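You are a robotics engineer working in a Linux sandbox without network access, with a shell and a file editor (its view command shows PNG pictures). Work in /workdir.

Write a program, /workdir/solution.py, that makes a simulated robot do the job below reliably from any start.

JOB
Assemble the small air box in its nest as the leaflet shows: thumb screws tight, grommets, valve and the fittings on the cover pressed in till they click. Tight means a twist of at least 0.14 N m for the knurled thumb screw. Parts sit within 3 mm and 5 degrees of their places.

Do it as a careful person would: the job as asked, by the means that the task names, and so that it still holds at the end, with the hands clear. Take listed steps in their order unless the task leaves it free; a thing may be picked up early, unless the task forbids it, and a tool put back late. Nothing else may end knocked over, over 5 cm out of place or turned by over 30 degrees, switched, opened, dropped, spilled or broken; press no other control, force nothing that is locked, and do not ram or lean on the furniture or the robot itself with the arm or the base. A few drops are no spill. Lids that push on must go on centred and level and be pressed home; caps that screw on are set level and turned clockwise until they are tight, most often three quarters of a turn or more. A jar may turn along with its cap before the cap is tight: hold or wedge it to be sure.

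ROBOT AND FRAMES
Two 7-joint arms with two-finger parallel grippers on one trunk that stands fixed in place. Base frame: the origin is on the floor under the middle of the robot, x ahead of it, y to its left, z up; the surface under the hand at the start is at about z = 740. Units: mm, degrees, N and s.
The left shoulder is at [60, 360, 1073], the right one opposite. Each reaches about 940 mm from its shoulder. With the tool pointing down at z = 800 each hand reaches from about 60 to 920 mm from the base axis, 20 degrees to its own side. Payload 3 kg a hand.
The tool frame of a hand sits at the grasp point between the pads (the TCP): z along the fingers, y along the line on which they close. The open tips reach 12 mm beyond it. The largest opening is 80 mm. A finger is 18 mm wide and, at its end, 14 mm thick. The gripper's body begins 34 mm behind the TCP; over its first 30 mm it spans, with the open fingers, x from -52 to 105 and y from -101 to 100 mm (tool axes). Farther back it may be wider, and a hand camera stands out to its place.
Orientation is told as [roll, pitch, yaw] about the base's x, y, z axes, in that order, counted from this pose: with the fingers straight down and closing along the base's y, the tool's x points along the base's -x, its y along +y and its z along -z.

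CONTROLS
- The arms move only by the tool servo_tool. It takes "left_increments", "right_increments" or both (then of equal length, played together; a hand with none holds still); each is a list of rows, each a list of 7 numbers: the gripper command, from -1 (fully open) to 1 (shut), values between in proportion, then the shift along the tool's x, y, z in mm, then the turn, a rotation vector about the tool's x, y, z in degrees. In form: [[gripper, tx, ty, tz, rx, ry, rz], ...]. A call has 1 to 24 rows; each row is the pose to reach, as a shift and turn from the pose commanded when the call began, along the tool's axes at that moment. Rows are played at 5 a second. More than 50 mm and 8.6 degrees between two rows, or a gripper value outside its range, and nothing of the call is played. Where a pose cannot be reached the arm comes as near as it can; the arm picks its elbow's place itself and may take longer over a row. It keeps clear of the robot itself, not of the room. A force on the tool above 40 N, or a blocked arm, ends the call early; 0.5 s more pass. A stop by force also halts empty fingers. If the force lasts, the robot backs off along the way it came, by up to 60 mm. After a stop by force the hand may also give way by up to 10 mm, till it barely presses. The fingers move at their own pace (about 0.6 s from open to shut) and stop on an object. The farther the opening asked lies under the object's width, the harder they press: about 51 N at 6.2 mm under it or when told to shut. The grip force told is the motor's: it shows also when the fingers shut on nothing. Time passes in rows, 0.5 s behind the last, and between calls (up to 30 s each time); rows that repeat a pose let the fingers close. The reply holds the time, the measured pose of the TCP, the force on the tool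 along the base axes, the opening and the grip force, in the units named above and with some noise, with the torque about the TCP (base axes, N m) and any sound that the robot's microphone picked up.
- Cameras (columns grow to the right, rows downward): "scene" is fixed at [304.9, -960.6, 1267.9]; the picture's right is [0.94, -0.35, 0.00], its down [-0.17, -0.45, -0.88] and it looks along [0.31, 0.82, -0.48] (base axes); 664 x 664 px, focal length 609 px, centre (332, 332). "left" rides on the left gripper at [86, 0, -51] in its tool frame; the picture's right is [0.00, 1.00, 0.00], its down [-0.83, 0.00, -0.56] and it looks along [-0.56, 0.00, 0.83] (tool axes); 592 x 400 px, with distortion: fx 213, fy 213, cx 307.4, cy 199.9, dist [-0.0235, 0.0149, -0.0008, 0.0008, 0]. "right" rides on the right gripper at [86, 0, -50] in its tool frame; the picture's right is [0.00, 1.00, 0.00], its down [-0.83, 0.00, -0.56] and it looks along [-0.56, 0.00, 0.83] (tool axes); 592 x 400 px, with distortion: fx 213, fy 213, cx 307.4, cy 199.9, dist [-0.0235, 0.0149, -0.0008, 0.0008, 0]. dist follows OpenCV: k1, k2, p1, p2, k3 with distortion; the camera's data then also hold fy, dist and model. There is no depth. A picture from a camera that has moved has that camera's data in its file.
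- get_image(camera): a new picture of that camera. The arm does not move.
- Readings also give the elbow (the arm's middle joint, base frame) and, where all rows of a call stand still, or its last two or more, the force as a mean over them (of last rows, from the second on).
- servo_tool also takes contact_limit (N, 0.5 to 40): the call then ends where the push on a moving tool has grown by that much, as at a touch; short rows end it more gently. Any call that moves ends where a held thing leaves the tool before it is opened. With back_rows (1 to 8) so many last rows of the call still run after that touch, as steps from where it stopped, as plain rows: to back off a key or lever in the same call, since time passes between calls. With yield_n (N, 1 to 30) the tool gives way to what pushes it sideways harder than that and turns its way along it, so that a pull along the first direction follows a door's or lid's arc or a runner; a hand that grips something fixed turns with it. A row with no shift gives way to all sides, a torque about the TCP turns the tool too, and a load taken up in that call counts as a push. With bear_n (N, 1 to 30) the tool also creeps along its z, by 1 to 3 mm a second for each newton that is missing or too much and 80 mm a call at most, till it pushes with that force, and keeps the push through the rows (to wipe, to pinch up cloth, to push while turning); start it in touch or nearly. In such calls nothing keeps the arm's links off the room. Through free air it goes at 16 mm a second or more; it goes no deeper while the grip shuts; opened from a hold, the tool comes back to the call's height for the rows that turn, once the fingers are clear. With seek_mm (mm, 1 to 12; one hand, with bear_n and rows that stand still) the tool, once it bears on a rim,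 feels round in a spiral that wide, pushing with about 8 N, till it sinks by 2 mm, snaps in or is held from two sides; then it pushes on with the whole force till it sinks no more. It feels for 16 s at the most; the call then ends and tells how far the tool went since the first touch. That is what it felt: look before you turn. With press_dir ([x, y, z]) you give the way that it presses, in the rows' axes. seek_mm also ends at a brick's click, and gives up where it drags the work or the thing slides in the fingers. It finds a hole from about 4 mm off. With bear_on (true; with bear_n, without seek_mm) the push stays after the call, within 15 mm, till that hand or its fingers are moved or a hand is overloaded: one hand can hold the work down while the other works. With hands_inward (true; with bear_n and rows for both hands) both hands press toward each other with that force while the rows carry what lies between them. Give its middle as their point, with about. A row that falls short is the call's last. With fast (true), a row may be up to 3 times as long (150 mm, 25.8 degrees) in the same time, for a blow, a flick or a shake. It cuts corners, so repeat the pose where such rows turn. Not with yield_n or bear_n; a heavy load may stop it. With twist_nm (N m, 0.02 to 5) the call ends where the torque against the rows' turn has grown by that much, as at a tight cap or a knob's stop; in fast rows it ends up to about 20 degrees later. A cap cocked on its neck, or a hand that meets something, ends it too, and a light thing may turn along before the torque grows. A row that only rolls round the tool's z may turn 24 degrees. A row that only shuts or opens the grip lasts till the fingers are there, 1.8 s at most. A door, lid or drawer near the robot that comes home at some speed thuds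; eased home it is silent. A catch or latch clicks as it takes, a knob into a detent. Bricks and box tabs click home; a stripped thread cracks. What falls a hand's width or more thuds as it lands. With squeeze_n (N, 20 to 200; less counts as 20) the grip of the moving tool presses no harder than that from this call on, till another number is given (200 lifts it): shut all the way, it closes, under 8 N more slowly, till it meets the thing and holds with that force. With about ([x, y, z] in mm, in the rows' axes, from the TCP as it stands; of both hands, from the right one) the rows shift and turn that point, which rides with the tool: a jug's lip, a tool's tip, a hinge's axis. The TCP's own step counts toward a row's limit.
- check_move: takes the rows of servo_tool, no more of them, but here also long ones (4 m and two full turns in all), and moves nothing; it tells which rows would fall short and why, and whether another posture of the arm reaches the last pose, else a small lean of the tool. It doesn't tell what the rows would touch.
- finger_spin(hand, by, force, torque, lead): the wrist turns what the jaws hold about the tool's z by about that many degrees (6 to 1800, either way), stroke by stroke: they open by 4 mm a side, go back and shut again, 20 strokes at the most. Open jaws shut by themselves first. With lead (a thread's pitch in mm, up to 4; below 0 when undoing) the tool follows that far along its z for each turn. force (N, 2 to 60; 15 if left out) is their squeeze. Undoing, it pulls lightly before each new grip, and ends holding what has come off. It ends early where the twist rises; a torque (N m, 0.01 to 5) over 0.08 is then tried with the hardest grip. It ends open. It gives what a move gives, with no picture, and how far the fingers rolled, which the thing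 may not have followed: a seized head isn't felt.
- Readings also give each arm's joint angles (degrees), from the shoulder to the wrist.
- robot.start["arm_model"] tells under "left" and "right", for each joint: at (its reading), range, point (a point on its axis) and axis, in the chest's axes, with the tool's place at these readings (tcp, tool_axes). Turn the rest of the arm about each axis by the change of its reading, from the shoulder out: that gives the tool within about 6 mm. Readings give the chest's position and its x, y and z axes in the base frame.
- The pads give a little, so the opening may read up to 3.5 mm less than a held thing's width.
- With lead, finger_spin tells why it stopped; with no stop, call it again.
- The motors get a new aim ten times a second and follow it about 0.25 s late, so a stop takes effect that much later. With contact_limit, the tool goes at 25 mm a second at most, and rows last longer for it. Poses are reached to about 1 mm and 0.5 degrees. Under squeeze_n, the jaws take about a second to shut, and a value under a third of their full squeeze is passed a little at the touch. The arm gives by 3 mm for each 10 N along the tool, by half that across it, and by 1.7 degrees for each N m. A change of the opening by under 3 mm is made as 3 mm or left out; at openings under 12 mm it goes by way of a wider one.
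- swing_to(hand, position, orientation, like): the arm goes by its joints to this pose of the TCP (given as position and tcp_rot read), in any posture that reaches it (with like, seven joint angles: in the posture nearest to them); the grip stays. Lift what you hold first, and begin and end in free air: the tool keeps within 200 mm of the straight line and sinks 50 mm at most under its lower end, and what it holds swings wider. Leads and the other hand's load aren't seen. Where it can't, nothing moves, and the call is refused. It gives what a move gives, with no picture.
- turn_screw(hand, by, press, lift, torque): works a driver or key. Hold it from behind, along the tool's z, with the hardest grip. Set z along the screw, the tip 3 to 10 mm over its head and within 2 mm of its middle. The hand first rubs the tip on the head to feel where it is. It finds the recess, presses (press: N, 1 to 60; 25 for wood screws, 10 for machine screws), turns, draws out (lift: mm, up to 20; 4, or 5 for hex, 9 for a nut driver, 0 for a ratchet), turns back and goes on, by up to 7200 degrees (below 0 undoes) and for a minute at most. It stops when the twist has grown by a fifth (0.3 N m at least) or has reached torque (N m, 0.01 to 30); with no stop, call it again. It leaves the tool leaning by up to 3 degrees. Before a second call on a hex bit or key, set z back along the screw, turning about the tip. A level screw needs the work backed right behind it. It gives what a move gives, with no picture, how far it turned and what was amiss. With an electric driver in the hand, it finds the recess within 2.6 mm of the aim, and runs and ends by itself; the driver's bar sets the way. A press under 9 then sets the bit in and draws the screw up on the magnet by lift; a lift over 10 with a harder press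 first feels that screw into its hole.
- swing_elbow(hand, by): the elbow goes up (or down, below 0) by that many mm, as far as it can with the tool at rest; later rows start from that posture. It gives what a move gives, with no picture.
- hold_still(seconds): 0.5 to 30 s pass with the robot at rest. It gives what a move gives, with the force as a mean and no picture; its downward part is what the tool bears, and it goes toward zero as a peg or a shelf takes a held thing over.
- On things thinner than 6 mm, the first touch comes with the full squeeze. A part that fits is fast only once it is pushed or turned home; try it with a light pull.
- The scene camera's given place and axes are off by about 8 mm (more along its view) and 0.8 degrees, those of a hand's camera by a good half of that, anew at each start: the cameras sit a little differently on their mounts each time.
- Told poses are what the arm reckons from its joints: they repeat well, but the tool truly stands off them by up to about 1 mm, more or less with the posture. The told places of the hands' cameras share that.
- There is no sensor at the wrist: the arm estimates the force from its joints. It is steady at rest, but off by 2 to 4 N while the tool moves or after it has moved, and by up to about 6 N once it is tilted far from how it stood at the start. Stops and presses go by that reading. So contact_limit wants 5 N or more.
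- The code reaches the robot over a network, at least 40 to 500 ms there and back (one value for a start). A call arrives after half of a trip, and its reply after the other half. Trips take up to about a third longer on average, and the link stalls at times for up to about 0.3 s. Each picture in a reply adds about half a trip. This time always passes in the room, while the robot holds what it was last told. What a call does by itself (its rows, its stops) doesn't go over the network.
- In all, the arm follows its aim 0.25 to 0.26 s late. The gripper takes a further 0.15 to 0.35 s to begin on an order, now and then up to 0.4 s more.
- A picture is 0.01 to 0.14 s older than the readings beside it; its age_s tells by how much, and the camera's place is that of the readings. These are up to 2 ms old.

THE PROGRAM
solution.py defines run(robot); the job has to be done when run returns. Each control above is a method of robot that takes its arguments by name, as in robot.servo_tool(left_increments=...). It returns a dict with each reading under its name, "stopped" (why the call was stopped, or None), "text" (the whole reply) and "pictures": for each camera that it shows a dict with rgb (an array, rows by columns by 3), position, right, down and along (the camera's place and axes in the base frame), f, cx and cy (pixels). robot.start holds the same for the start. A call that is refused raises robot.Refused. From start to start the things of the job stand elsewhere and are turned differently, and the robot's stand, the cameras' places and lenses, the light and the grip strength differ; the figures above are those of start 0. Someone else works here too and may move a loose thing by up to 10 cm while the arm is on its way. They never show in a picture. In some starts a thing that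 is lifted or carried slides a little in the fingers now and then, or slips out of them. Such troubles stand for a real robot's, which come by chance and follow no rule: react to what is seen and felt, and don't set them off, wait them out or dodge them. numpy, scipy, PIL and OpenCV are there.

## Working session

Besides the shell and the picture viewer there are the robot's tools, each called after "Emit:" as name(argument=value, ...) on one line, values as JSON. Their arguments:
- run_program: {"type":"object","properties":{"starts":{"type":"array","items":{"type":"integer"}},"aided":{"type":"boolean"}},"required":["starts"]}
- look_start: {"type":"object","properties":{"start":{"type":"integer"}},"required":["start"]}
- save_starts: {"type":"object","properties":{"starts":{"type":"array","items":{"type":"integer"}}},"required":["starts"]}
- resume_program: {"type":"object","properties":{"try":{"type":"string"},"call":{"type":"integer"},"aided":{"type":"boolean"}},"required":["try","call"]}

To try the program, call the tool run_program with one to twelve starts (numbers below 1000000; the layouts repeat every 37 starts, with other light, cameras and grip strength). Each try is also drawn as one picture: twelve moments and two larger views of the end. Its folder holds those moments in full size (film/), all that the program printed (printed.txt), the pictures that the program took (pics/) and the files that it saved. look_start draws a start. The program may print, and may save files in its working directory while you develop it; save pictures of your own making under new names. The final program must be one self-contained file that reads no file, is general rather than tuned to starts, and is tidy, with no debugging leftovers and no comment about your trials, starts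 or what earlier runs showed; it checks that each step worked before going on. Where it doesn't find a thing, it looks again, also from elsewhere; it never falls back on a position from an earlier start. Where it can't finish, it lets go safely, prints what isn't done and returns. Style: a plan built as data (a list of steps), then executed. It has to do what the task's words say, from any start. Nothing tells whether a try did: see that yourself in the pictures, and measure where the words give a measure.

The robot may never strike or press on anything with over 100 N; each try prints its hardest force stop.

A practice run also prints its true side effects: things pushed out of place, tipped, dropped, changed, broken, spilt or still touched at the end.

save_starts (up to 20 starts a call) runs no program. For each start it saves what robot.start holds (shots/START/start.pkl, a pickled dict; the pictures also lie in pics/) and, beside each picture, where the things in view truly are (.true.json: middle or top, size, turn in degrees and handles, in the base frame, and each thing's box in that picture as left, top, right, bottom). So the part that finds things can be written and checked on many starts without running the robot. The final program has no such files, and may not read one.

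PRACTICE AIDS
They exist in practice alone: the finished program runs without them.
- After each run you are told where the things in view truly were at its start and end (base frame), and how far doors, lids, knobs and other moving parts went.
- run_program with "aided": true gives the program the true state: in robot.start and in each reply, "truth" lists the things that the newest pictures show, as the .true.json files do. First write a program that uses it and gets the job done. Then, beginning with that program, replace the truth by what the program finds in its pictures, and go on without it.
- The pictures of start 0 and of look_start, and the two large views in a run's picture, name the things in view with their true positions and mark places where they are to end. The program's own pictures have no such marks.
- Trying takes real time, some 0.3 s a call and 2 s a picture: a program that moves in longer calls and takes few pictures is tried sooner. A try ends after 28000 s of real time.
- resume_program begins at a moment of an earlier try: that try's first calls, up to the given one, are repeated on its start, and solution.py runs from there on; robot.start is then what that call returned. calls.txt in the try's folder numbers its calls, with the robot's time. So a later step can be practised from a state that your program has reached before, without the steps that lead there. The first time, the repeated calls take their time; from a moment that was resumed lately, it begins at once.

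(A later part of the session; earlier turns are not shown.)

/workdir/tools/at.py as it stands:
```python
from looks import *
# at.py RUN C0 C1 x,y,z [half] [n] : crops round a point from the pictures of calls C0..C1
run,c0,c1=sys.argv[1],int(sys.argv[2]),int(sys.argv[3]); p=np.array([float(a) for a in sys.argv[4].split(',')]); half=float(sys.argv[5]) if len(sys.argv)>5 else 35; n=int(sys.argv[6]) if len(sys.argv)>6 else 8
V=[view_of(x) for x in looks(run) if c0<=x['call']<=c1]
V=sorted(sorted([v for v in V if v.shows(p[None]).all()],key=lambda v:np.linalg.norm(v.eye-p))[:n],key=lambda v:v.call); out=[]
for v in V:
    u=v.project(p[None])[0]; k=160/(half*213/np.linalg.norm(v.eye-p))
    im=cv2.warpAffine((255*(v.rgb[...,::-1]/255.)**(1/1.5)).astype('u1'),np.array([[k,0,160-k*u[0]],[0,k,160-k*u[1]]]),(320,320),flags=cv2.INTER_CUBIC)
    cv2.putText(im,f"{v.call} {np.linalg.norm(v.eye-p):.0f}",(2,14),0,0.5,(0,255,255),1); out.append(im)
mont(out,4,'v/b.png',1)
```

```bash
cd /workdir && sed -n 1,272p src/60_plan.py
```

```text
# ------------------------------------------------------------ planning grasps

@dataclass(frozen=True)
class Grip:
    """Two faces of a part: their middle, the part's axis that joins them, their distance and half their length."""
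    middle: tuple
    axis: str
    width: float
    half: float
    price: float = 0.0


@dataclass(frozen=True)
class Handling:
    """How a kind of part is gripped and set down."""
    grips: tuple
    symmetry: int = 24      # how many turns about its axis look alike
    rests: tuple = (0, 90)  # the tilts at which it may be set down on the table
    rights: float = 8       # how far off such a tilt it may be let go
    squeeze: float = 30
    soft: bool = False
    shaky: float = 0        # the price of standing it on the table, where it may topple
    large: bool = False
    holes: tuple = ()       # where its underside comes to lie when it is stood in a hole of the trays
    rolls: tuple = (0,)     # by how much the jaws may be askew as they close, so that the part tips into line


def waist(z0, z1, width, price=0.0):
    return Grip((0, 0, (z0 + z1) / 2), "y", width, (z1 - z0) / 2, price)


def ends(height, half):
    return Grip((0, 0, height / 2), "z", height, half, 0.8)


HANDLING = {
    "grommet": Handling((waist(10.1, 18, 21.6), waist(0, 10, 13, 0.8), ends(18, 6)), rests=(0, 90, 180), rights=16, soft=True),
    "bush": Handling((waist(17.1, 25, 13.4), waist(2, 14, 7.2, 0.8), ends(25, 3.5)), rests=(80,), rights=16),
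    "valve": Handling((waist(8, 18, 15.5), waist(0, 8, 9.2, 0.8), ends(18, 4.5)), rests=(0, 90, 180), soft=True),
    "baffle": Handling((Grip((0, 0, 18), "x", 11.8, 4), *(Grip((0, s * 32, 16), "x", 2.5, 5, 1.5) for s in SIGNS),
                        *(Grip((s * 4.6, 0, 18), "y", 39.4, 4, 2) for s in SIGNS)),
                       2, (0, 72), 0, shaky=4, holes=((231.8, 137.1, 2),), rolls=(0, -9, 9, -18, 18, -27, 27)),
    "grid": Handling((waist(1, 9, 10.7), *(Grip((s * 42, 0, 5), "y", 10.7, 4, 1.5) for s in SIGNS),
                      *(Grip((0, s * 53.8, 4.6), "y", 3.5, 4, 4) for s in SIGNS),
                      *(Grip((s * 27.9, t * 18, 4.5), "x", 2.5, 3.5, 4) for s in SIGNS for t in SIGNS)),
                     2, (0,), 0, 40, large=True),
    "filter": Handling((waist(23.5, 36, 10.5),), 2, (0,), 0, 40, large=True),
    "cover": Handling((Grip((*TUBE, 48), "x", 44, 9),), 1, (0,), 0, 50, large=True),
    "screw": Handling((waist(32.6, 43, 21.3), waist(16.5, 27, 11, 0.8), ends(43, 2.4)), rests=(75,), rights=16, squeeze=40),
    "bung": Handling((waist(11, 21, 15.7), waist(0, 7, 10.5, 0.8), ends(21, 5)), rests=(0, 98, 180)),
    "elbow": Handling((waist(13, 27, 15.7), Grip((9, 0, 21.9), "x", 33.7, 5), ends(30.5, 5), Grip((0, 0, 3.5), "x", 10.8, 3.5, 1)),
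                      1, (90,), squeeze=40, holes=((254, 185, 4.3), (-24, 142.3, 11.3), (-120, 142.3, 11.3))),
    "sensor": Handling((waist(11.1, 24.1, 18.1), Grip((7, 0, 18.8), "x", 40, 4.3), ends(24.1, 4.3)), 1, (0, 90), squeeze=40),
    "straightener": Handling((waist(14, 26, 11.9), waist(0, 13.5, 39.2, 0.8))),
    "cap": Handling((waist(12.8, 26.2, 41.3), waist(2, 12, 55.1, 1.5)), rests=(0, 109)),
}
OPENINGS = ((14, 0), (8, 0.4), (4.5, 1.5))      # how much wider than the part the jaws may open, and at what price

@functools.cache
def grasps_of(kind):
    """The ways to grip a part: tool poses in its frame, widths, and prices for how poorly the pads lie on it."""
    handling, found = HANDLING[kind], []
    for grip in handling.grips:
        closing, boxes = {"x": turn(Z, 90), "y": np.eye(3), "z": turn(X, 90)}[grip.axis], finger_boxes(grip.width + 1)
        skin = SHAPES[kind].skin - grip.middle
        skin = skin[(abs(skin @ closing[:, 1]) > grip.width / 2) & (np.linalg.norm(skin, axis=1) < 65)]
        leans = np.arange(-180, 180, 15 if grip.price else 7.5)
        leans = leans[abs(leans) < (5 if grip.axis == "z" and handling.symmetry > 2 else 50 if handling.large else 181)]
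        flips = (0, 180) if handling.symmetry == 1 or grip.axis == "z" else (0,)
        offsets = (0, -2.5, 2.5, -5, 5) + (-7.5, 7.5) * (kind == "baffle")
        for flip, lean, x, z in itertools.product(flips, leans, offsets, (5.5, 7.5, 9.5, 11.5)):
            R = closing @ turn(Z, flip) @ turn(Y, lean) @ DOWN
            line = np.linspace(-grip.half, grip.half, 21)[:, None] * (closing[:, 2] @ R) + (x, 0, z)
            on_pad = np.mean((abs(line[:, 0]) < 9) & (line[:, 2] < TIP))
            points = (skin @ R + (x, 0, z))[:, None]
            if on_pad * grip.half > 1.6 and not np.all((points > boxes[:, 0] - 0.3) & (points < boxes[:, 1] + 0.3), -1).any():
                found.append((frame(grip.middle - R @ (x, 0, z), R), grip.width,
                              grip.price + 3 * (1 - on_pad) ** 2 + 0.2 * (x / 5) ** 2 + 0.02 * z))
    return tuple(map(np.array, zip(*found)))


@dataclass(eq=False)
class Site:
    """Where a part is, or is to go, and for each arm and grasp the price, pose and opening with which it is held there."""
    thing: Thing
    grasps: tuple
    prices: np.ndarray
    tools: np.ndarray
    openings: np.ndarray
    pinched: bool = False   # the hold is not on two faces, so the part may turn in it
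    seat: object = None     # the seat that it is in, if it is in one


def stance_prices(tools, room, sore):
    """For each arm, the price of tool poses: for leaning, for being near its limits, and for having failed before."""
    lean, roll = angle(tools[:, :3, 2], -Z), angle(tools[:, :3, 1], Z) - 90
    failed = sum(np.all(abs(tools - tool)[:, :3] < (0.3, 0.3, 0.3, 20), (1, 2)) for tool in sore)
    return np.where(room > 0, 0.6 * (lean / 45) ** 2 + (roll / 22) ** 2 + 3 * failed + 2.5 * (1 - room / 24).clip(0) ** 2, np.inf)


def site(thing, arms, relief, sore=(), choice=None, slack=0, price=0.0, rolls=(0,)):
    """Works out a site for a choice of grasps, or for all. The hand may lean off a grasp by up to the slack, and roll."""
    choice = choice or grasps_of(thing.kind)
    (grasps, widths, _), symmetry, pose = choice, HANDLING[thing.kind].symmetry, thing.pose
    if symmetry > 2:
        level = (Y if abs(tilt(pose) - 90) > 82 else np.cross(Z, pose[:3, 2])) @ pose[:3, :3]
        pose = pose @ flat(0, 0, 0, np.degrees(np.arctan2(-level[0], level[1])))
    held = (pose @ frame(R=turn(Z, np.arange(symmetry) * 360 / symmetry)))[:, None] @ grasps
    k, held, relief = np.nonzero(held[..., 2, 2] < 0)[1], held[held[..., 2, 2] < 0], relief.near(thing.middle, [thing])
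    found = Site(thing, choice, np.full((len(arms), len(grasps)), np.inf), np.zeros((len(arms), len(grasps), 4, 4)),
                 np.zeros((len(arms), len(grasps))))
    for off, roll in itertools.product(range(-slack, slack + 1, 8), rolls):
        tools = held @ twisted(np.eye(4), turn(Y, off) @ turn(X, roll), 8 * Z)
        i = np.flatnonzero((angle(tools[:, :3, 2], -Z) < 84) & (abs(angle(tools[:, :3, 1], Z) - 90) < 40))
        i = i[relief.spare(tools[i], BODY[::11], 0) > 0]
        room = np.array([arm.chain.leeway(tools[i]) for arm in arms])
        i, room = i[room.max(0) > 0], room[:, room.max(0) > 0]
        tools, fingers, openings = tools[i], np.full(len(i), np.inf), np.zeros(len(i))
        body = price + abs(off) / 11 + abs(roll) / 11 + relief.crowding(tools, BODY, BODY_GRADES)
        for width, (wider, extra) in itertools.product(set(widths), OPENINGS):
            j, opening = np.flatnonzero((widths[k[i]] == width) & (body < np.inf) & (fingers > extra)), max(width + wider, 12)
            tried = extra + relief.crowding(tools[j], finger_points(opening), FINGER_GRADES)
            j, tried = j[tried < fingers[j]], tried[tried < fingers[j]]
            fingers[j], openings[j] = tried, opening
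        for a, prices in enumerate(body + fingers + stance_prices(tools, room, sore)):
            j = np.argsort(prices)
            j = j[np.unique(k[i][j], return_index=True)[1]]
            j = j[prices[j] < found.prices[a, k[i][j]]]
            found.prices[a, k[i][j]], found.tools[a, k[i][j]], found.openings[a, k[i][j]] = prices[j], tools[j], openings[j]
    return found


def pad_contacts(points):
    """For sets of points in the tool frame: their least and greatest y between the pads, and a price for a poor hold."""
    x, y, z = np.moveaxis(points, -1, 0)
    inside, ends, centres, price = np.minimum(9 - abs(x), np.minimum(TIP - z, z + 6)), [], [], 0
    for sign in (-1, 1):
        outer, pad, core = (np.where(inside > margin, sign * y, -99) for margin in (-1.2, 0, 1.8))
        weights = np.exp((pad - pad.max(1, keepdims=True)) / 0.6)
        ends.append(sign * pad.max(1))
        centres.append(np.c_[np.sum(weights * x, 1), np.sum(weights * z, 1)] / weights.sum(1, keepdims=True))
        slope, depth = (outer.max(1) - core.max(1)) / 3, np.max(inside * (weights > 0.25), 1)
        price += 4 * slope ** 2 + 0.1 * (6.5 - depth).clip(0) ** 2
    width = ends[1] - ends[0]
    askew = np.linalg.norm(centres[1] - centres[0], axis=1) / np.maximum(width, 1)
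    return *ends, np.minimum(price + 5 * askew ** 2, 60) + 3 * (6.5 - width).clip(0, 9)


def pinch(thing, arms, bare, sore, random):
    """A site for a part in a tight spot, with one hold: the best that a random search over the hand's poses finds."""
    def crowding(relief, poses, points, grades):
        prices = relief.crowding(poses, points, grades)
        prices[prices == np.inf] = 14 - relief.spare(poses[prices == np.inf], points[::3], grades[-1][0]).clip(-30, 0) / 2
        return prices

    def jaws(relief, tools, openings, grades):
        return np.max([crowding(relief, shifted(T, openings[:, None] / 2 * T[:, :3, 1]), finger, grades)
                       for T in (tools, tools @ flat(0, 0, 0, 180))], 0)

    def rate(genes):
        """A gene: yaw, lean and roll, a point near the fingertips, how far off centre the part is, and the play."""
        R = turn(Z, genes[:, 0]) @ turn(Y, genes[:, 1]) @ turn(X, genes[:, 2]) @ DOWN
        tcp = genes[:, 3:6] - 8 * R[:, :, 2]
        low, high, hold = pad_contacts((skin - tcp[:, None].astype("f4")) @ R.astype("f4"))
        tools = frame(tcp + ((low + high) / 2 + genes[:, 6])[:, None] * R[:, :, 1], R)
        widths, play = (high - low).clip(0), genes[:, 7].clip(3, 14)
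        openings = (widths + play + 2 * abs(genes[:, 6])).clip(12, 80)
        hold += (np.linalg.norm(genes[:, 3:6] - thing.middle, axis=1) / 18 - 1).clip(0)
        prices = hold + 0.3 * abs(genes[:, 6]) + 1.5 * ((14 - play) / 9.5) ** 3 + crowding(relief, tools, BODY, BODY_GRADES) \
            + jaws(relief, tools, openings, FINGER_GRADES) + 0.5 * jaws(bare, tools, widths, FINGER_GRADES[2:])
        room = np.array([arm.chain.leeway(tools) for arm in arms])
        return prices + stance_prices(tools, room.clip(0.01), sore) + (room <= 0) * (14 - room / 5), tools, widths, openings

    skin, finger = thing.skin.astype("f4"), finger_points(0)[finger_points(0)[:, 1] >= 0]
    bare, relief = bare.near(thing.middle), bare.near(thing.middle, [thing])
    genes = np.c_[random.uniform((0, -45, -35), (360, 70, 35), (3000, 3)), random.choice(skin, 3000), np.tile((0, 6), (3000, 1))]
    prices = np.concatenate([rate(batch)[0].min(0) for batch in np.split(genes, 6)])
    for count in np.geomspace(250, 8, 24).astype(int):      # each of the best goes on to the best of its offspring
        genes, prices = genes[np.argsort(prices)[:count]], np.sort(prices)[:count]
        scales = random.choice((0.25, 0.6, 1.5), (500 // count, count, 1)) * (8, 6, 5, 1.8, 1.8, 1.8, 0.5, 2)
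        brood = genes + scales * random.normal(size=scales.shape)
        tried = np.vstack([prices, rate(brood.reshape(-1, 8))[0].min(0).reshape(-1, count)])
        genes, prices = np.vstack([genes[None], brood])[tried.argmin(0), np.arange(count)], tried.min(0)
    best = genes[[np.argmin(prices)]]
    prices, tools, widths, openings = rate(best)
    grasps = inverse(thing.pose) @ tools @ frame(-best[0, 6] * Y)
    return Site(thing, (grasps, widths, np.zeros(1)), np.where(prices < 14, prices, np.inf),
                np.array([tools] * len(arms)), np.array([openings] * len(arms)), True)


def stroke(thing, arms, bare, sore, random):
    """An arm, a tool pose and a shift that draw a part to where it is easier to grip, with the shut fingertips on its top."""
    def rate(tools):
        return bare.crowding(tools, BODY, BODY_GRADES) + bare.crowding(tools, finger_points(0), FINGER_GRADES) \
            + stance_prices(tools, np.array([arm.chain.leeway(tools) for arm in arms]), sore)

    def drawback(shift):
        end, trail = thing.at(shifted(thing.pose, shift)), skin + shift * np.linspace(0.1, 1, 10)[:, None, None]
        blocked = np.mean(bare.at(trail) > trail[..., 2] + 1.5)
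        reach = max(arm.chain.solve(frame(end.middle[None], DOWN))[1][0] for arm in arms)
        return 30 * blocked - min(reach, 20) / 20 + sum(np.mean(bare.at(end.skin, d) > skin[:, 2].min() + 3) for d in (10, 25, 50)) \
            + (min(site(end, arms, bare).prices.min(), 12) if blocked < 0.15 else 12)

    bare, own, skin, top = bare.near(thing.middle, reach=430), Relief([thing]), thing.skin, thing.skin[:, 2].max()
    points = random.choice(skin[skin[:, 2] > top - 3], 100) + random.uniform(-8, 8, (100, 3))
    tools = np.concatenate([fingertips(point, (0, -15, 15, -30, 30, 45, 58)) for point in points])
    tools = shifted(tools, -own.spare(tools, finger_points(0), 0)[:, None] * Z)
    own.heights[own.heights < top - 3] = 0
    tools = tools[own.spare(tools, finger_points(0), 0) < 0.3]
    aside = np.linalg.norm((tools[:, :3, 3] + TIP * tools[:, :3, 2] - thing.middle)[:, :2], axis=1) / 8
    shifts = np.array([d * turn(Z, a) @ X for d in (30, 60, 90) for a in range(0, 360, 20)])
    drawbacks, found = np.array([drawback(shift) for shift in shifts]), [(np.inf,)]
    drawbacks[drawbacks > drawback(0 * X) - 0.3] = np.inf
    for k in np.argsort(rate(tools).min(0) + aside)[:40]:
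        prices = rate(shifted(tools[k], shifts * np.linspace(0, 1, 4)[:, None, None]).reshape(-1, 4, 4))
        prices = 0.5 * prices.reshape(len(arms), 4, -1).max(1) + aside[k] + drawbacks
        arm, shift = np.unravel_index(np.argmin(prices), prices.shape)
        found.append((prices[arm, shift], arms[arm], tools[k], shifts[shift]))
    return min(found, key=lambda entry: entry[0])[1:]


@dataclass(eq=False)
class Move:
    """A part carried from one site to another with one grasp."""
    start: Site
    end: Site

    def __post_init__(self):
        prices = self.start.prices + self.end.prices + self.start.grasps[2]
        self.arm, k = np.unravel_index(np.argmin(prices), prices.shape)
        self.price, self.grasp, self.width = prices[self.arm, k], self.start.grasps[0][k], self.start.grasps[1][k]
        self.effort = self.start.prices[self.arm, k] + self.start.grasps[2][k]
        self.take, self.opening, self.give = self.start.tools[self.arm, k], self.start.openings[self.arm, k], self.end.tools[self.arm, k]


def free_spots(kind, arms, relief, box, rounds):
    """Places on the table with much room around them: in easy reach of both arms if there is such a place, and of each."""
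    points = lattice(box, [TABLE], 20).reshape(-1, 3).astype(float)
    room = np.sum([relief.at(points, within) == TABLE for within in range(20, 141, 20)], 0) * 20.0
    reach = np.array([arm.chain.solve(frame(points + 20 * Z, DOWN))[1] for arm in arms]).clip(-20, 30)
    room[room < 0.6 * SHAPES[kind].radius + 10] = -np.inf
    for weights in ((3, 3), (4, 0.5), (0.5, 4)) * rounds:
        if room.max() > 0:
            spot = points[np.argmax(room + weights @ reach)]
            room[np.linalg.norm(points - spot, axis=1) < 90] = -np.inf
            yield spot


def resting(kind, spot, as_it_is=None):
    """The poses in which a part may be set down on a spot, with prices. It may also be let go as it is turned, a little above."""
    shape, handling = SHAPES[kind], HANDLING[kind]
    ways = [(turn(Y if handling.symmetry == 2 else X, side * lean), 0)
            for lean in handling.rests for side in SIGNS[:1 + (handling.symmetry == 1 and lean > 0)]]
    for lying, drop in ways + [(as_it_is, drop) for drop in (1, 6, 12) if as_it_is is not None]:
        for yaw in [0] if handling.symmetry > 2 and abs(lying[2, 2]) > 0.9999 else range(0, 360, 30):
            R = turn(Z, yaw) @ lying
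            pose = frame(spot - R @ shape.middle * (1, 1, 0) + Z * (drop - np.min(shape.skin @ R[2])), R)
            yield Thing(kind, shape, pose), handling.shaky * (lying[2, 2] > 0.9) + 2 * bool(drop) + drop / 3


def cheapest_way(starts, ends, stops=(), toll=2.0):
    """The cheapest chain of moves from one of the starts to one of the ends, by way of stops at a toll each.
    A stop is a pair of sites: for setting the part down, and for taking it up again."""
    def price(way):
        return sum(move.price + toll for move in way)

    ways, found = {start: [] for start in starts}, []
    for _ in range(3):
        found += [way + [Move(here, end)] for here, way in ways.items() for end in ends]
        ways = {up: min((way + [Move(here, down)] for here, way in ways.items()), key=price) for down, up in stops}
    return min((way for way in found if price(way) < np.inf), key=price, default=None)
```

```bash
cd /workdir && grep -a "!!\|STEP\|heard\|inspected\|measured  gr\|way \|REFUTED\|stock.*grommet\[\|CAGED" runs/083_start182/log.txt | awk '{c=substr($1,2)+0; if(c>=766&&c<1400) print}' | cut -c1-165 | head -50; export OMP_NUM_THREADS=1; python3 tools/at.py 083_start182 409 418 656,644,752 45 4; cp v/b.png v/c.png; grep -a "CAGED" runs/0[5-8]*/log.txt | cut -c1-60 | awk -F: '{print $1}' | uniq -c
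```

```text
[766 1851s]   measured  grommet[655.3 -16.1 774.7] t125 s0.10 local [115.7  45.5  34.7] moved 2.8 4 (was s0.31)
[766 1851s]   REFUTED grommet[656.4 -18.3 776. ] t121 s0.31
[841 2012s]   stock(8 views): grommet[689.5  59.5 766. ] t108 s0.33 | missing []
[852 2068s]   measured  grommet[692.9  47.8 780.7] t145 s0.15 local [51.8 83.  40.7] moved 19.1 96 (was s0.33)
[852 2068s]   REFUTED grommet[689.5  59.5 766. ] t108 s0.33
[946 2276s]   measured  grid[770.3 459.2 744.1] t0 s0.51 local [-359.6  160.7    4.1] moved 0.5 1 (was s0.49)
[968 2346s]   measured  grid[770.2 458.8 744.2] t0 s0.46 local [-359.2  160.5    4.2] moved 0.5 1 (was s0.49)
[968 2346s]   stock(8 views): grommet[815.3 443.2 751.3] t45 s0.53 | missing []
[977 2390s]   measured  grommet[815.  443.2 751.8] t45 s0.45 local [-343.6  205.3   11.8] moved 0.6 0 (was s0.53)
[990 2414s]   measured  grommet[815.3 443.4 751.7] t46 s0.48 local [-343.8  205.7   11.7] moved 0.4 2 (was s0.53)
[990 2414s]   CAGED
[990 2414s]   way L w11/25 u1y-0-d0y0 t0 (0.3/0.3)
[998 2433s]   measured  grid[770.9 458.8 744.2] t0 s0.48 local [-359.2  161.3    4.2] moved 0.2 1 (was s0.49)
[998 2433s]   way L w11/25 u0y-0-d0y0 t0 (0.3/0.3)
[1025 2492s]   measured  grid[610.4 658.8 744. ] t0 s0.46 local [-559.3    0.8    4. ] moved 0.4 0 (was s0.39)
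[1033 2510s]   measured  grommet[815.2 444.1 752. ] t49 s0.00 local [-344.5  205.6   12. ] moved 0.8 7 (was s0.48)
[1033 2510s]   REFUTED grommet[815.2 443.4 751.6] t46 s0.48
[1060 2568s]   stock(8 views): grommet[536.9 697.5 748.3] t90 s0.32 | missing []
[1067 2600s]   measured  grommet[543.4 699.7 750. ] t54 s0.26 local [-600.2  -66.1   10. ] moved 7.1 93 (was s0.32)
[1067 2600s]   REFUTED grommet[536.9 697.5 748.3] t90 s0.32
[1096 2647s]   measured  grid[610.  659.2 743.9] t0 s0.47 local [-559.7    0.5    3.9] moved 0.2 0 (was s0.46)
[1096 2647s]   stock(8 views): grommet[654.  642.2 751. ] t42 s0.48 | missing []
[1103 2692s]   measured  grommet[653.6 643.8 751.7] t46 s0.49 local [-544.3   44.    11.7] moved 1.9 5 (was s0.48)
[1103 2692s]   CAGED
[1103 2692s]   way L w22/36 d16y92-u30y-90 t0H (0.4/0.9)
[1137 2757s] STEP 6 press grommet try 1 cpu 789
[1142 2770s]      heard snap
[1145 2776s] STEP 7 fit_part bush try 1 cpu 789
[1157 2804s]   way L w13/27 u7y0-u7y-90 t0H (0.3/0.3)
[1184 2856s] STEP 8 press bush try 1 cpu 793
[1191 2870s] STEP 9 fit_part bush try 1 cpu 793
[1203 2897s]   way R w13/27 u0y120-u0y90 t0H (0.2/0.2)
[1229 2943s] STEP 10 press bush try 1 cpu 796
[1236 2957s] STEP 11 fit_part bush try 1 cpu 797
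[1245 2976s]   way L w13/27 d0y0-d0y-105 t0H (0.3/0.3)
[1274 3030s] STEP 12 press bush try 1 cpu 799
[1284 3053s] STEP 13 mend  try 1 cpu 800
[1286 3055s] STEP 14 fit_part baffle try 1 cpu 800
[1295 3078s]   way R w12/26 d0y-20-d0y-180 t0H (0.1/0.3)
[1332 3151s] STEP 15 fit_part valve try 1 cpu 806
[1345 3184s]   way L w16/30 u8y90-u7y-45 t0H (0.6/1.9)
[1372 3233s] STEP 16 press valve try 1 cpu 809
[1383 3248s]      heard snap
[1386 3253s] STEP 17 inspect bush try 1 cpu 809
[1391 3262s]   inspected bush[576.9 217.8 770.6] t0 s0.60 [-118.3  -32.9   18.1]
[1392 3264s] STEP 18 inspect bush try 1 cpu 810
      1 runs/052_start155/log.txt
      1 runs/052_start156/log.txt
      1 runs/052_start157/log.txt
      1 runs/053_start900021/log.txt
      3 runs/053_start900035/log.txt
      1 runs/054_start158/log.txt
      1 runs/054_start159/log.txt
      1 runs/054_start166/log.txt
      1 runs/054_start167/log.txt
      1 runs/074_start168/log.txt
      1 runs/074_start169/log.txt
      1 runs/074_start175/log.txt
      1 runs/074_start176/log.txt
      1 runs/083_start178/log.txt
      1 runs/083_start179/log.txt
      1 runs/083_start181/log.txt
      4 runs/083_start182/log.txt
```

View /workdir/v/c.png

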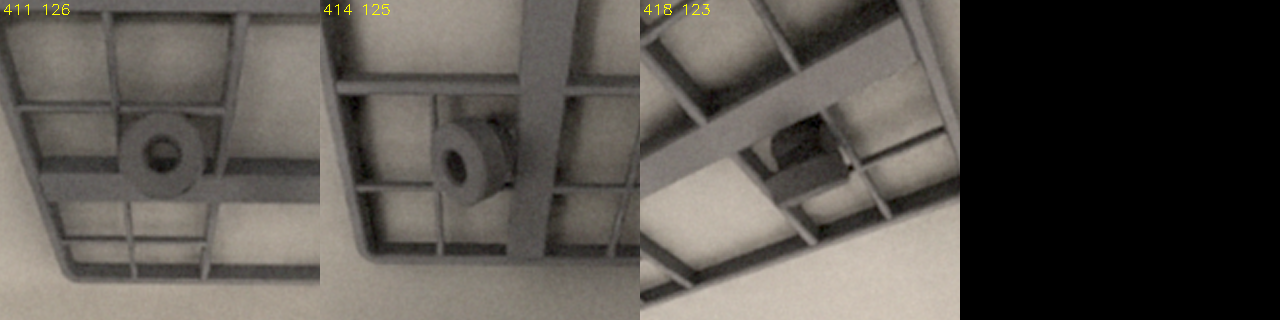

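```bash
cd /workdir && cat tools/scr.py; python3 tools/scr.py 074 083 | cut -c1-200
```

```text
import sys,glob,re,numpy as np
num=r'(-?\d+\.?\d*)'
for run in sys.argv[1:]:
  for d in sorted([p[:-8] for p in glob.glob(f'/workdir/runs/{run}_start*/log.txt')]):
    prev=None; seat=way=rel=None; pop=False; feels=[]; n=0; step=''
    for l in open(d+'/log.txt',errors='ignore'):
        m=re.search(r'STEP (\d+) (\w+) (\w*)',l)
        if m: step=m[2]+' '+m[3]; pop=False
        if 'seat cover' in l: seat=[float(x) for x in re.findall(num,l.split('seat cover')[1])]
        if ' way ' in l: way=l.split(' way ')[1].split('>')[0].strip()
        if l.rstrip().endswith(' insert'): feels=[]
        if ' feel ' in l: feels.append(l.split(' feel ')[1].split()[0])
        if 'load' in l: gf=l.split()[-1]
        if 'released at' in l: rel=[float(x) for x in re.findall(num,l.split('released at')[1])]
        if 'heard' in l and 'pop' in l: pop=True
        m=re.search(r'truth (\w*) bu (.*) gr.* co (\S*) ho (\S*)',l)
        if m:
            b=[(int(z),int(y)) for z,y in re.findall(r'z(\d+)y(-?\d+)',m[2]) if int(z)>768]
            if prev and b and step=='fit_part screw' and m[1]=='insert' and seat and rel:
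                dy=max(sorted(min(abs((y-py+180)%360-180) for _,py in prev) for z,y in b)[:len(prev)])
                lug=np.array([70*np.sign(rel[0]),77.1*np.sign(rel[1])]); off=np.array(seat[:2])+np.radians(seat[4])*np.array([-lug[1],lug[0]])
                print(d[-12:-9],d[-3:],l[1:].split()[0].rjust(4),'POP ' if pop else 'jolt' if dy>3 else '    ',f'{dy:3d} lug{np.sign(lug).astype(int)} coveroff {off.round(1)} {np.linalg.norm(off):.1f} rel {(np.array(rel[:2])-lug).round(1)} z{rel[2]} t{rel[3]} {way.split()[0]} {way.split()[2]} {gf} feels',*feels,'co',m[3],'ho',m[4])
            prev=b or prev
074 168  992 jolt  29 lug[1 1] coveroff [ 0.4 -0. ] 0.4 rel [ 0.3 -0.5] z71.8 t0.3 L u8y-150-u7y165 gf38.8 feels -0.1 -0.0 co 561,0,832 ho 560,0
074 168 1072 jolt  21 lug[-1 -1] coveroff [-0.4  0.6] 0.7 rel [1.3 0. ] z71.0 t0.4 L u37y98-d53y-120 gf39.0 feels -0.5 0.6 co 559,1,832 ho 
074 168 1164 POP   99 lug[ 1 -1] coveroff [-0.3 -0.2] 0.4 rel [-0.4  2. ] z70.3 t1.0 R u37y-19-d52y105 gf39.6 feels 0.4 0.2 co 560,0,832 ho 560,0
074 168 1616        0 lug[-1  1] coveroff [ 0. -0.] 0.1 rel [ 0.4 -1. ] z70.5 t0.6 L u30y82-d45y-75 gf39.4 feels 0.5 -0.4 co 560,0,832 ho 
074 169  830        0 lug[1 1] coveroff [0.5 0.1] 0.5 rel [0.  1.4] z70.2 t0.5 R d0y45-d0y105 gf34.3 feels 0.2 -0.1 co 561,-1,832 ho 
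074 169  898        0 lug[-1 -1] coveroff [ 0.4 -0.4] 0.6 rel [ 0.7 -0.4] z71.3 t0.3 L u8y-150-u8y-135 gf33.3 feels 0.3 -0.0 co 560,0,832 ho 560,0
074 169  971        0 lug[ 1 -1] coveroff [ 0.4 -0.3] 0.5 rel [0.6 0.1] z71.3 t0.5 R d8y-30-d8y-165 gf33.6 feels 0.4 -0.8 co 560,0,832 ho 
074 169 1070        0 lug[-1  1] coveroff [ 0.3 -1.1] 1.1 rel [0.8 0.8] z70.6 t0.8 L u37y-106-d38y-105 gf34.5 feels -0.4 0.4 co 560,0,832 ho 560,0
074 170  703        0 lug[1 1] coveroff [-0.6 -1.4] 1.5 rel [0.4 1.4] z71.7 t0.4 R d0y45-d0y45 gf32.3 feels 0.2 0.1 co 560,0,832 ho 
074 170  786        0 lug[-1 -1] coveroff [-0.1 -0.2] 0.2 rel [-0.5  0.4] z70.7 t1.3 L d8y30-d8y-105 gf43.7 feels -0.2 -0.0 co 560,0,832 ho 560,0
074 170  885        0 lug[ 1 -1] coveroff [-0.   0.1] 0.1 rel [-1.5  0.2] z70.8 t1.0 R u15y30-d82y90 gf36.2 feels 0.2 -0.0 co 560,0,832 ho 560,0
074 170  984        0 lug[-1  1] coveroff [0.5 0.3] 0.6 rel [-0.6 -0.3] z70.4 t0.7 L u26r14y5-d52y-75 gf31.7 feels -0.5 0.4 co 560,0,832 ho 560,0
074 171  732        0 lug[1 1] coveroff [-1.1  1.1] 1.6 rel [-0.5  2.7] z70.6 t2.5 L d0y-45-d0y-0 gf40.3 feels -1.0 0.2 co 561,150,832 ho 
074 171  801        1 lug[-1 -1] coveroff [0.1 0.1] 0.1 rel [-0.1 -1.1] z71.4 t0.4 L d0y-45-d0y-90 gf39.5 feels -0.5 0.1 co 560,150,832 ho 560,150
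074 171  871        0 lug[ 1 -1] coveroff [ 0.2 -0.1] 0.2 rel [-0.6  0.9] z70.1 t1.1 L d33r14y-28-u45y-150 gf40.4 feels 0.1 0.9 co 561,150,832 ho 
074 171  991        1 lug[ 1 -1] coveroff [0.7 0.6] 0.9 rel [1.7 0.6] z71.5 t1.6 R u37y-86-d37y150 gf39.0 feels -0.1 0.2 co 560,150,832 ho 
074 172 1152        0 lug[1 1] coveroff [ 0.1 -0.3] 0.4 rel [-0.2  0.7] z70.0 t0.6 L u15y-180-u15y-165 gf44.1 feels -0.6 0.7 co 610,0,832 ho 
074 172 1252        0 lug[-1 -1] coveroff [0.  0.2] 0.2 rel [-0.4 -0.6] z71.4 t0.2 L u15y150-u15y75 gf44.0 feels -0.3 0.2 co 610,0,832 ho 610,0
074 172 1315        0 lug[ 1 -1] coveroff [-0.3 -0.2] 0.4 rel [-1.7 -0.2] z70.2 t0.8 L u7r6y-90-d22y-120 gf42.8 feels -0.1 -0.1 co 610,0,832 ho 610,0
074 172 1465        0 lug[-1  1] coveroff [0.5 0.2] 0.5 rel [-0.7 -0.4] z71.2 t0.7 R u45y90-d30y105 gf43.5 feels 0.3 3.5 3.4 -0.1 co 610,0,832 ho 610,0
074 173  679 jolt  15 lug[1 1] coveroff [-0.9  0.2] 1.0 rel [-0.9  0.2] z71.4 t0.2 L d0y-45-d0y-90 gf36.3 feels -0.0 -0.6 co 560,51,832 ho 
074 173  749 jolt   6 lug[-1 -1] coveroff [-1.3  0.7] 1.5 rel [-1.3  0.1] z71.4 t0.4 L u8y-150-u7y-15 gf38.1 feels -0.1 -0.5 co 560,50,832 ho 560,50
074 173  823        0 lug[ 1 -1] coveroff [0.3 0.1] 0.3 rel [ 0.1 -0.5] z71.6 t0.5 R u0y165-d0y75 gf37.6 feels -1.0 0.5 co 560,49,832 ho 
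074 173  890        0 lug[-1  1] coveroff [0.3 0.6] 0.7 rel [-1.4  0.1] z70.8 t0.3 L u7y-132-d68y-75 gf40.0 feels 0.2 0.0 co 561,51,832 ho 560,50
074 175 1055        0 lug[1 1] coveroff [-0.9  0.9] 1.3 rel [ 1.4 -0.1] z71.3 t0.1 R d7y34-u82y-75 gf33.0 feels 0.6 -0.6 co 561,50,832 ho 560,50
074 175 1135        1 lug[-1 -1] coveroff [-0.7  0.5] 0.8 rel [0.2 1.6] z71.3 t0.7 L u20r14y-85-d60y-105 gf33.6 feels -0.3 -0.1 co 560,50,832 ho 
074 175 1235        1 lug[ 1 -1] coveroff [-0. -0.] 0.0 rel [1.6 0.9] z71.0 t0.7 R u37y-92-d38y105 gf32.4 feels -0.0 0.3 co 560,50,832 ho 560,50
074 175 1356        1 lug[-1  1] coveroff [0.  0.1] 0.1 rel [-0.6  0.1] z71.8 t0.1 R u30y173-d45y120 gf33.4 feels -0.4 3.7 0.5 co 560,50,832 ho 
074 176  917 jolt   6 lug[1 1] coveroff [0.9 0.6] 1.0 rel [1.5 1. ] z71.1 t0.8 R d15y45-d15y105 gf38.4 feels 0.3 0.7 co 611,-1,832 ho 
074 176  989        0 lug[-1 -1] coveroff [0.  0.7] 0.7 rel [1.  0.5] z71.3 t1.5 R u15y-150-u15y-45 gf38.7 feels 0.4 0.4 co 610,0,832 ho 
074 176 1066        0 lug[ 1 -1] coveroff [0.2 0.2] 0.3 rel [ 0.1 -0.3] z70.2 t0.8 L u15y150-u15y45 gf38.5 feels 0.5 0.1 co 611,0,832 ho 
074 176 1157        0 lug[-1  1] coveroff [0.2 0.7] 0.7 rel [-0.9  0.6] z70.7 t0.6 L u38y123-d38y-135 gf37.8 feels 0.0 -0.3 co 611,0,832 ho 
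083 178  810        0 lug[1 1] coveroff [-1.   0.3] 1.0 rel [0.  0.3] z70.1 t0.7 L d0y-45-d0y-90 gf33.2 feels 0.5 0.0 co 560,50,832 ho 
083 178  892        0 lug[-1 -1] coveroff [ 0. -0.] 0.1 rel [0.4 0.1] z70.4 t3.1 L u37y47-d37y-165 gf33.7 feels 1.2 -0.2 co 560,50,832 ho 560,50
083 178  976        1 lug[ 1 -1] coveroff [-0.1  0. ] 0.1 rel [1.1 0.9] z69.7 t0.2 R u21y-9-d53y90 gf34.3 feels -0.0 -0.6 co 560,49,832 ho 560,50
083 178 1080        0 lug[-1  1] coveroff [0.2 0.3] 0.4 rel [0.3 0.5] z70.1 t0.8 L u30y-90-d45y-105 gf33.5 feels 0.9 -0.7 co 561,51,832 ho 560,50
083 179 1055 jolt  58 lug[1 1] coveroff [-0.  -0.1] 0.1 rel [0.9 1.2] z69.2 t0.3 R u7y109-d68y75 gf45.7 feels 0.4 0.1 co 610,-49,832 ho 
083 179 1183        0 lug[-1 -1] coveroff [ 0.2 -0. ] 0.3 rel [-0.6 -0.5] z70.0 t0.9 L u38y-151-d37y-165 gf35.9 feels 0.2 -0.5 co 611,-49,832 ho 
083 179 1288        0 lug[ 1 -1] coveroff [-0.7 -0.1] 0.7 rel [-0.1 -0.2] z70.1 t0.7 L u37y-160-d52y-75 gf33.3 feels 0.2 0.7 co 611,-49,832 ho 
083 179 1736        0 lug[-1  1] coveroff [-0.4  0.5] 0.6 rel [ 0.  -1.1] z68.1 t0.6 L d15y-34-u75y75 gf45.5 feels -0.3 0.3 co 610,-50,832 ho 
083 180  761        0 lug[1 1] coveroff [-0.3  0.2] 0.3 rel [-0.7  0.1] z69.9 t0.8 L u45y116-d30y-120 gf33.4 feels -0.2 -0.5 co 560,-50,832 ho 560,-50
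083 180  841        0 lug[-1 -1] coveroff [-0.1 -0.8] 0.8 rel [-0.2 -0.1] z69.6 t0.6 L u26r14y-10-d53y-120 gf32.2 feels -0.3 0.0 co 560,-50,832 ho 560,-50
083 180  973 jolt   6 lug[ 1 -1] coveroff [-0.4  0.3] 0.5 rel [-1.  -0.1] z70.2 t2.2 R u38y-121-d38y135 gf35.4 feels -0.1 5.0 5.3 -0.1 co 560,-50,832 ho 560,-50
083 180 1259        0 lug[-1  1] coveroff [-1. -0.] 1.0 rel [0.1 0.8] z69.7 t0.9 L u17r14y26-u82y90 gf30.8 feels -0.3 0.4 co 560,-50,832 ho 560,-50
083 181 1879 jolt   9 lug[1 1] coveroff [-0.6 -0.2] 0.6 rel [0.9 0.2] z71.0 t0.5 R d15y30-d15y-30 gf40.4 feels -0.1 0.2 co 611,50,832 ho 610,49
083 181 1953        0 lug[-1 -1] coveroff [-1.1  0.5] 1.2 rel [0.3 0. ] z69.6 t0.6 L u30y31-d60y-90 gf39.7 feels -0.0 -0.1 co 610,50,832 ho 
083 181 2039        0 lug[ 1 -1] coveroff [-0.2  0. ] 0.2 rel [ 0.1 -0.1] z70.1 t0.5 R u30y-97-d60y105 gf40.5 feels -1.1 0.3 co 610,49,832 ho 
083 181 2111        0 lug[-1  1] coveroff [-0.3  0.3] 0.4 rel [ 1.5 -0.4] z69.2 t0.3 L u7y175-d83y-90 gf38.1 feels 0.3 -0.4 co 610,50,832 ho 610,49
083 182 1609 jolt  80 lug[1 1] coveroff [ 0.4 -0.8] 0.9 rel [0.3 2.1] z71.0 t0.5 L d15y-45-d15y-75 gf38.9 feels -0.1 -0.1 co 609,100,832 ho 
083 182 1693        1 lug[-1 -1] coveroff [-0.4 -1.2] 1.3 rel [ 0.1 -0.3] z69.5 t1.5 L u37y-137-d53y-120 gf38.7 feels -0.3 -0.2 co 610,101,832 ho 
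083 182 1779        0 lug[ 1 -1] coveroff [-0.4  0.7] 0.8 rel [-0.4 -0.5] z71.0 t0.2 L d17r15y81-u82y-150 gf34.3 feels -0.5 0.2 co 610,100,832 ho 
083 182 1892        0 lug[-1  1] coveroff [-0.5 -0.6] 0.8 rel [0.9 1.5] z69.6 t0.5 L u22y3-d52y-60 gf37.1 feels 0.1 0.4 co 610,100,832 ho 
083 183  684 POP  102 lug[1 1] coveroff [0.  0.9] 0.9 rel [0.4 0.2] z71.1 t0.2 L u15y-180-u15y-150 gf38.0 feels 0.1 -0.0 co 610,50,832 ho 
083 183  800        0 lug[-1 -1] coveroff [0.6 0.2] 0.6 rel [0.  0.4] z70.4 t0.9 R d15y30-d15y120 gf37.6 feels 1.2 0.1 co 610,50,832 ho 610,50
083 183  882        1 lug[ 1 -1] coveroff [0.4 0.7] 0.8 rel [-0.1 -0.7] z69.8 t0.1 L u45y130-d30y150 gf37.5 feels -0.4 0.6 co 610,50,832 ho 610,50
083 183 1045        0 lug[-1  1] coveroff [-0.2  0.2] 0.3 rel [-0.2 -0.7] z71.0 t1.0 L d7y-21-u68y60 gf35.4 feels 0.4 1.9 co 610,50,832 ho 
083 183 1166        0 lug[-1  1] coveroff [0.1 0. ] 0.1 rel [-0.4 -0.1] z69.3 t0.3 L u30y7-d45y-75 gf35.9 feels -0.0 0.3 co 610,50,832 ho 
083 184  855        0 lug[1 1] coveroff [ 0.5 -0.1] 0.5 rel [0.6 0.4] z70.0 t0.4 R u21y146-d53y120 gf43.2 feels -0.4 0.4 co 560,-1,832 ho 560,0
083 184  931        0 lug[-1 -1] coveroff [ 0.7 -0.3] 0.8 rel [-1.2  1.9] z69.8 t0.7 R d10y44-u60y180 gf43.1 feels 0.3 0.2 co 560,1,832 ho 560,0
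083 184 1018        0 lug[ 1 -1] coveroff [-0.5 -0.5] 0.7 rel [0.5 0.8] z69.4 t1.1 L d7y8-d83y-0 gf39.6 feels -0.5 -0.4 co 560,1,832 ho 
083 184 1151        0 lug[-1  1] coveroff [ 0.2 -0.4] 0.5 rel [-1.5 -0.4] z69.8 t0.6 R u37y30-d37y135 gf39.7 feels -0.2 0.1 co 560,0,832 ho 560,0
083 185 1579 POP    1 lug[1 1] coveroff [-1.   0.1] 1.0 rel [1.1 1.6] z69.6 t0.3 R d8y30-d8y75 gf40.9 feels -0.0 0.1 co 610,-50,832 ho 
083 186  747        0 lug[1 1] coveroff [ 0.3 -0.2] 0.3 rel [0.7 1.7] z71.1 t0.3 L d8y30-d8y-75 gf36.4 feels -0.3 0.8 co 561,-51,832 ho 560,-51
083 186  821 POP    0 lug[-1 -1] coveroff [0.5 0.6] 0.8 rel [-0.2  0.4] z69.7 t0.2 R d7y180-d8y105 gf34.8 feels 0.2 -0.1 co 560,-50,832 ho 560,-50
083 186  926        0 lug[ 1 -1] coveroff [-0. -0.] 0.0 rel [ 1.  -1.2] z69.8 t2.2 L u14r14y-164-u75y180 gf35.4 feels -0.0 0.8 co 560,-50,832 ho 560,-51
083 186 1050 POP   92 lug[-1  1] coveroff [-1.   0.2] 1.0 rel [-2.5  1.6] z71.2 t0.3 L u15y32-d60y-90 gf34.8 feels -0.5 -0.5 co 560,-50,832 ho 560,-50
083 187  925        0 lug[1 1] coveroff [ 0.7 -1.2] 1.4 rel [ 0.6 -0.2] z69.8 t0.4 R u0y150-d0y-15 gf42.7 feels 0.7 0.2 co 560,50,832 ho 560,49
083 187  994        0 lug[-1 -1] coveroff [-0.5 -0.6] 0.8 rel [ 0.5 -1.1] z70.6 t0.5 L d0y-45-d0y165 gf33.2 feels -0.4 -0.2 co 559,49,832 ho 560,50
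083 187 1081        0 lug[ 1 -1] coveroff [-0.1 -0.8] 0.8 rel [ 1.8 -0.5] z69.0 t0.8 R u7y26-d68y90 gf33.3 feels -0.2 0.3 co 559,49,832 ho 560,50
083 187 1198        0 lug[-1  1] coveroff [-0.4 -0.8] 0.9 rel [-1.1  0.4] z69.7 t0.1 R u37y179-d37y120 gf33.3 feels -0.4 -0.2 co 560,51,832 ho 560,50
```

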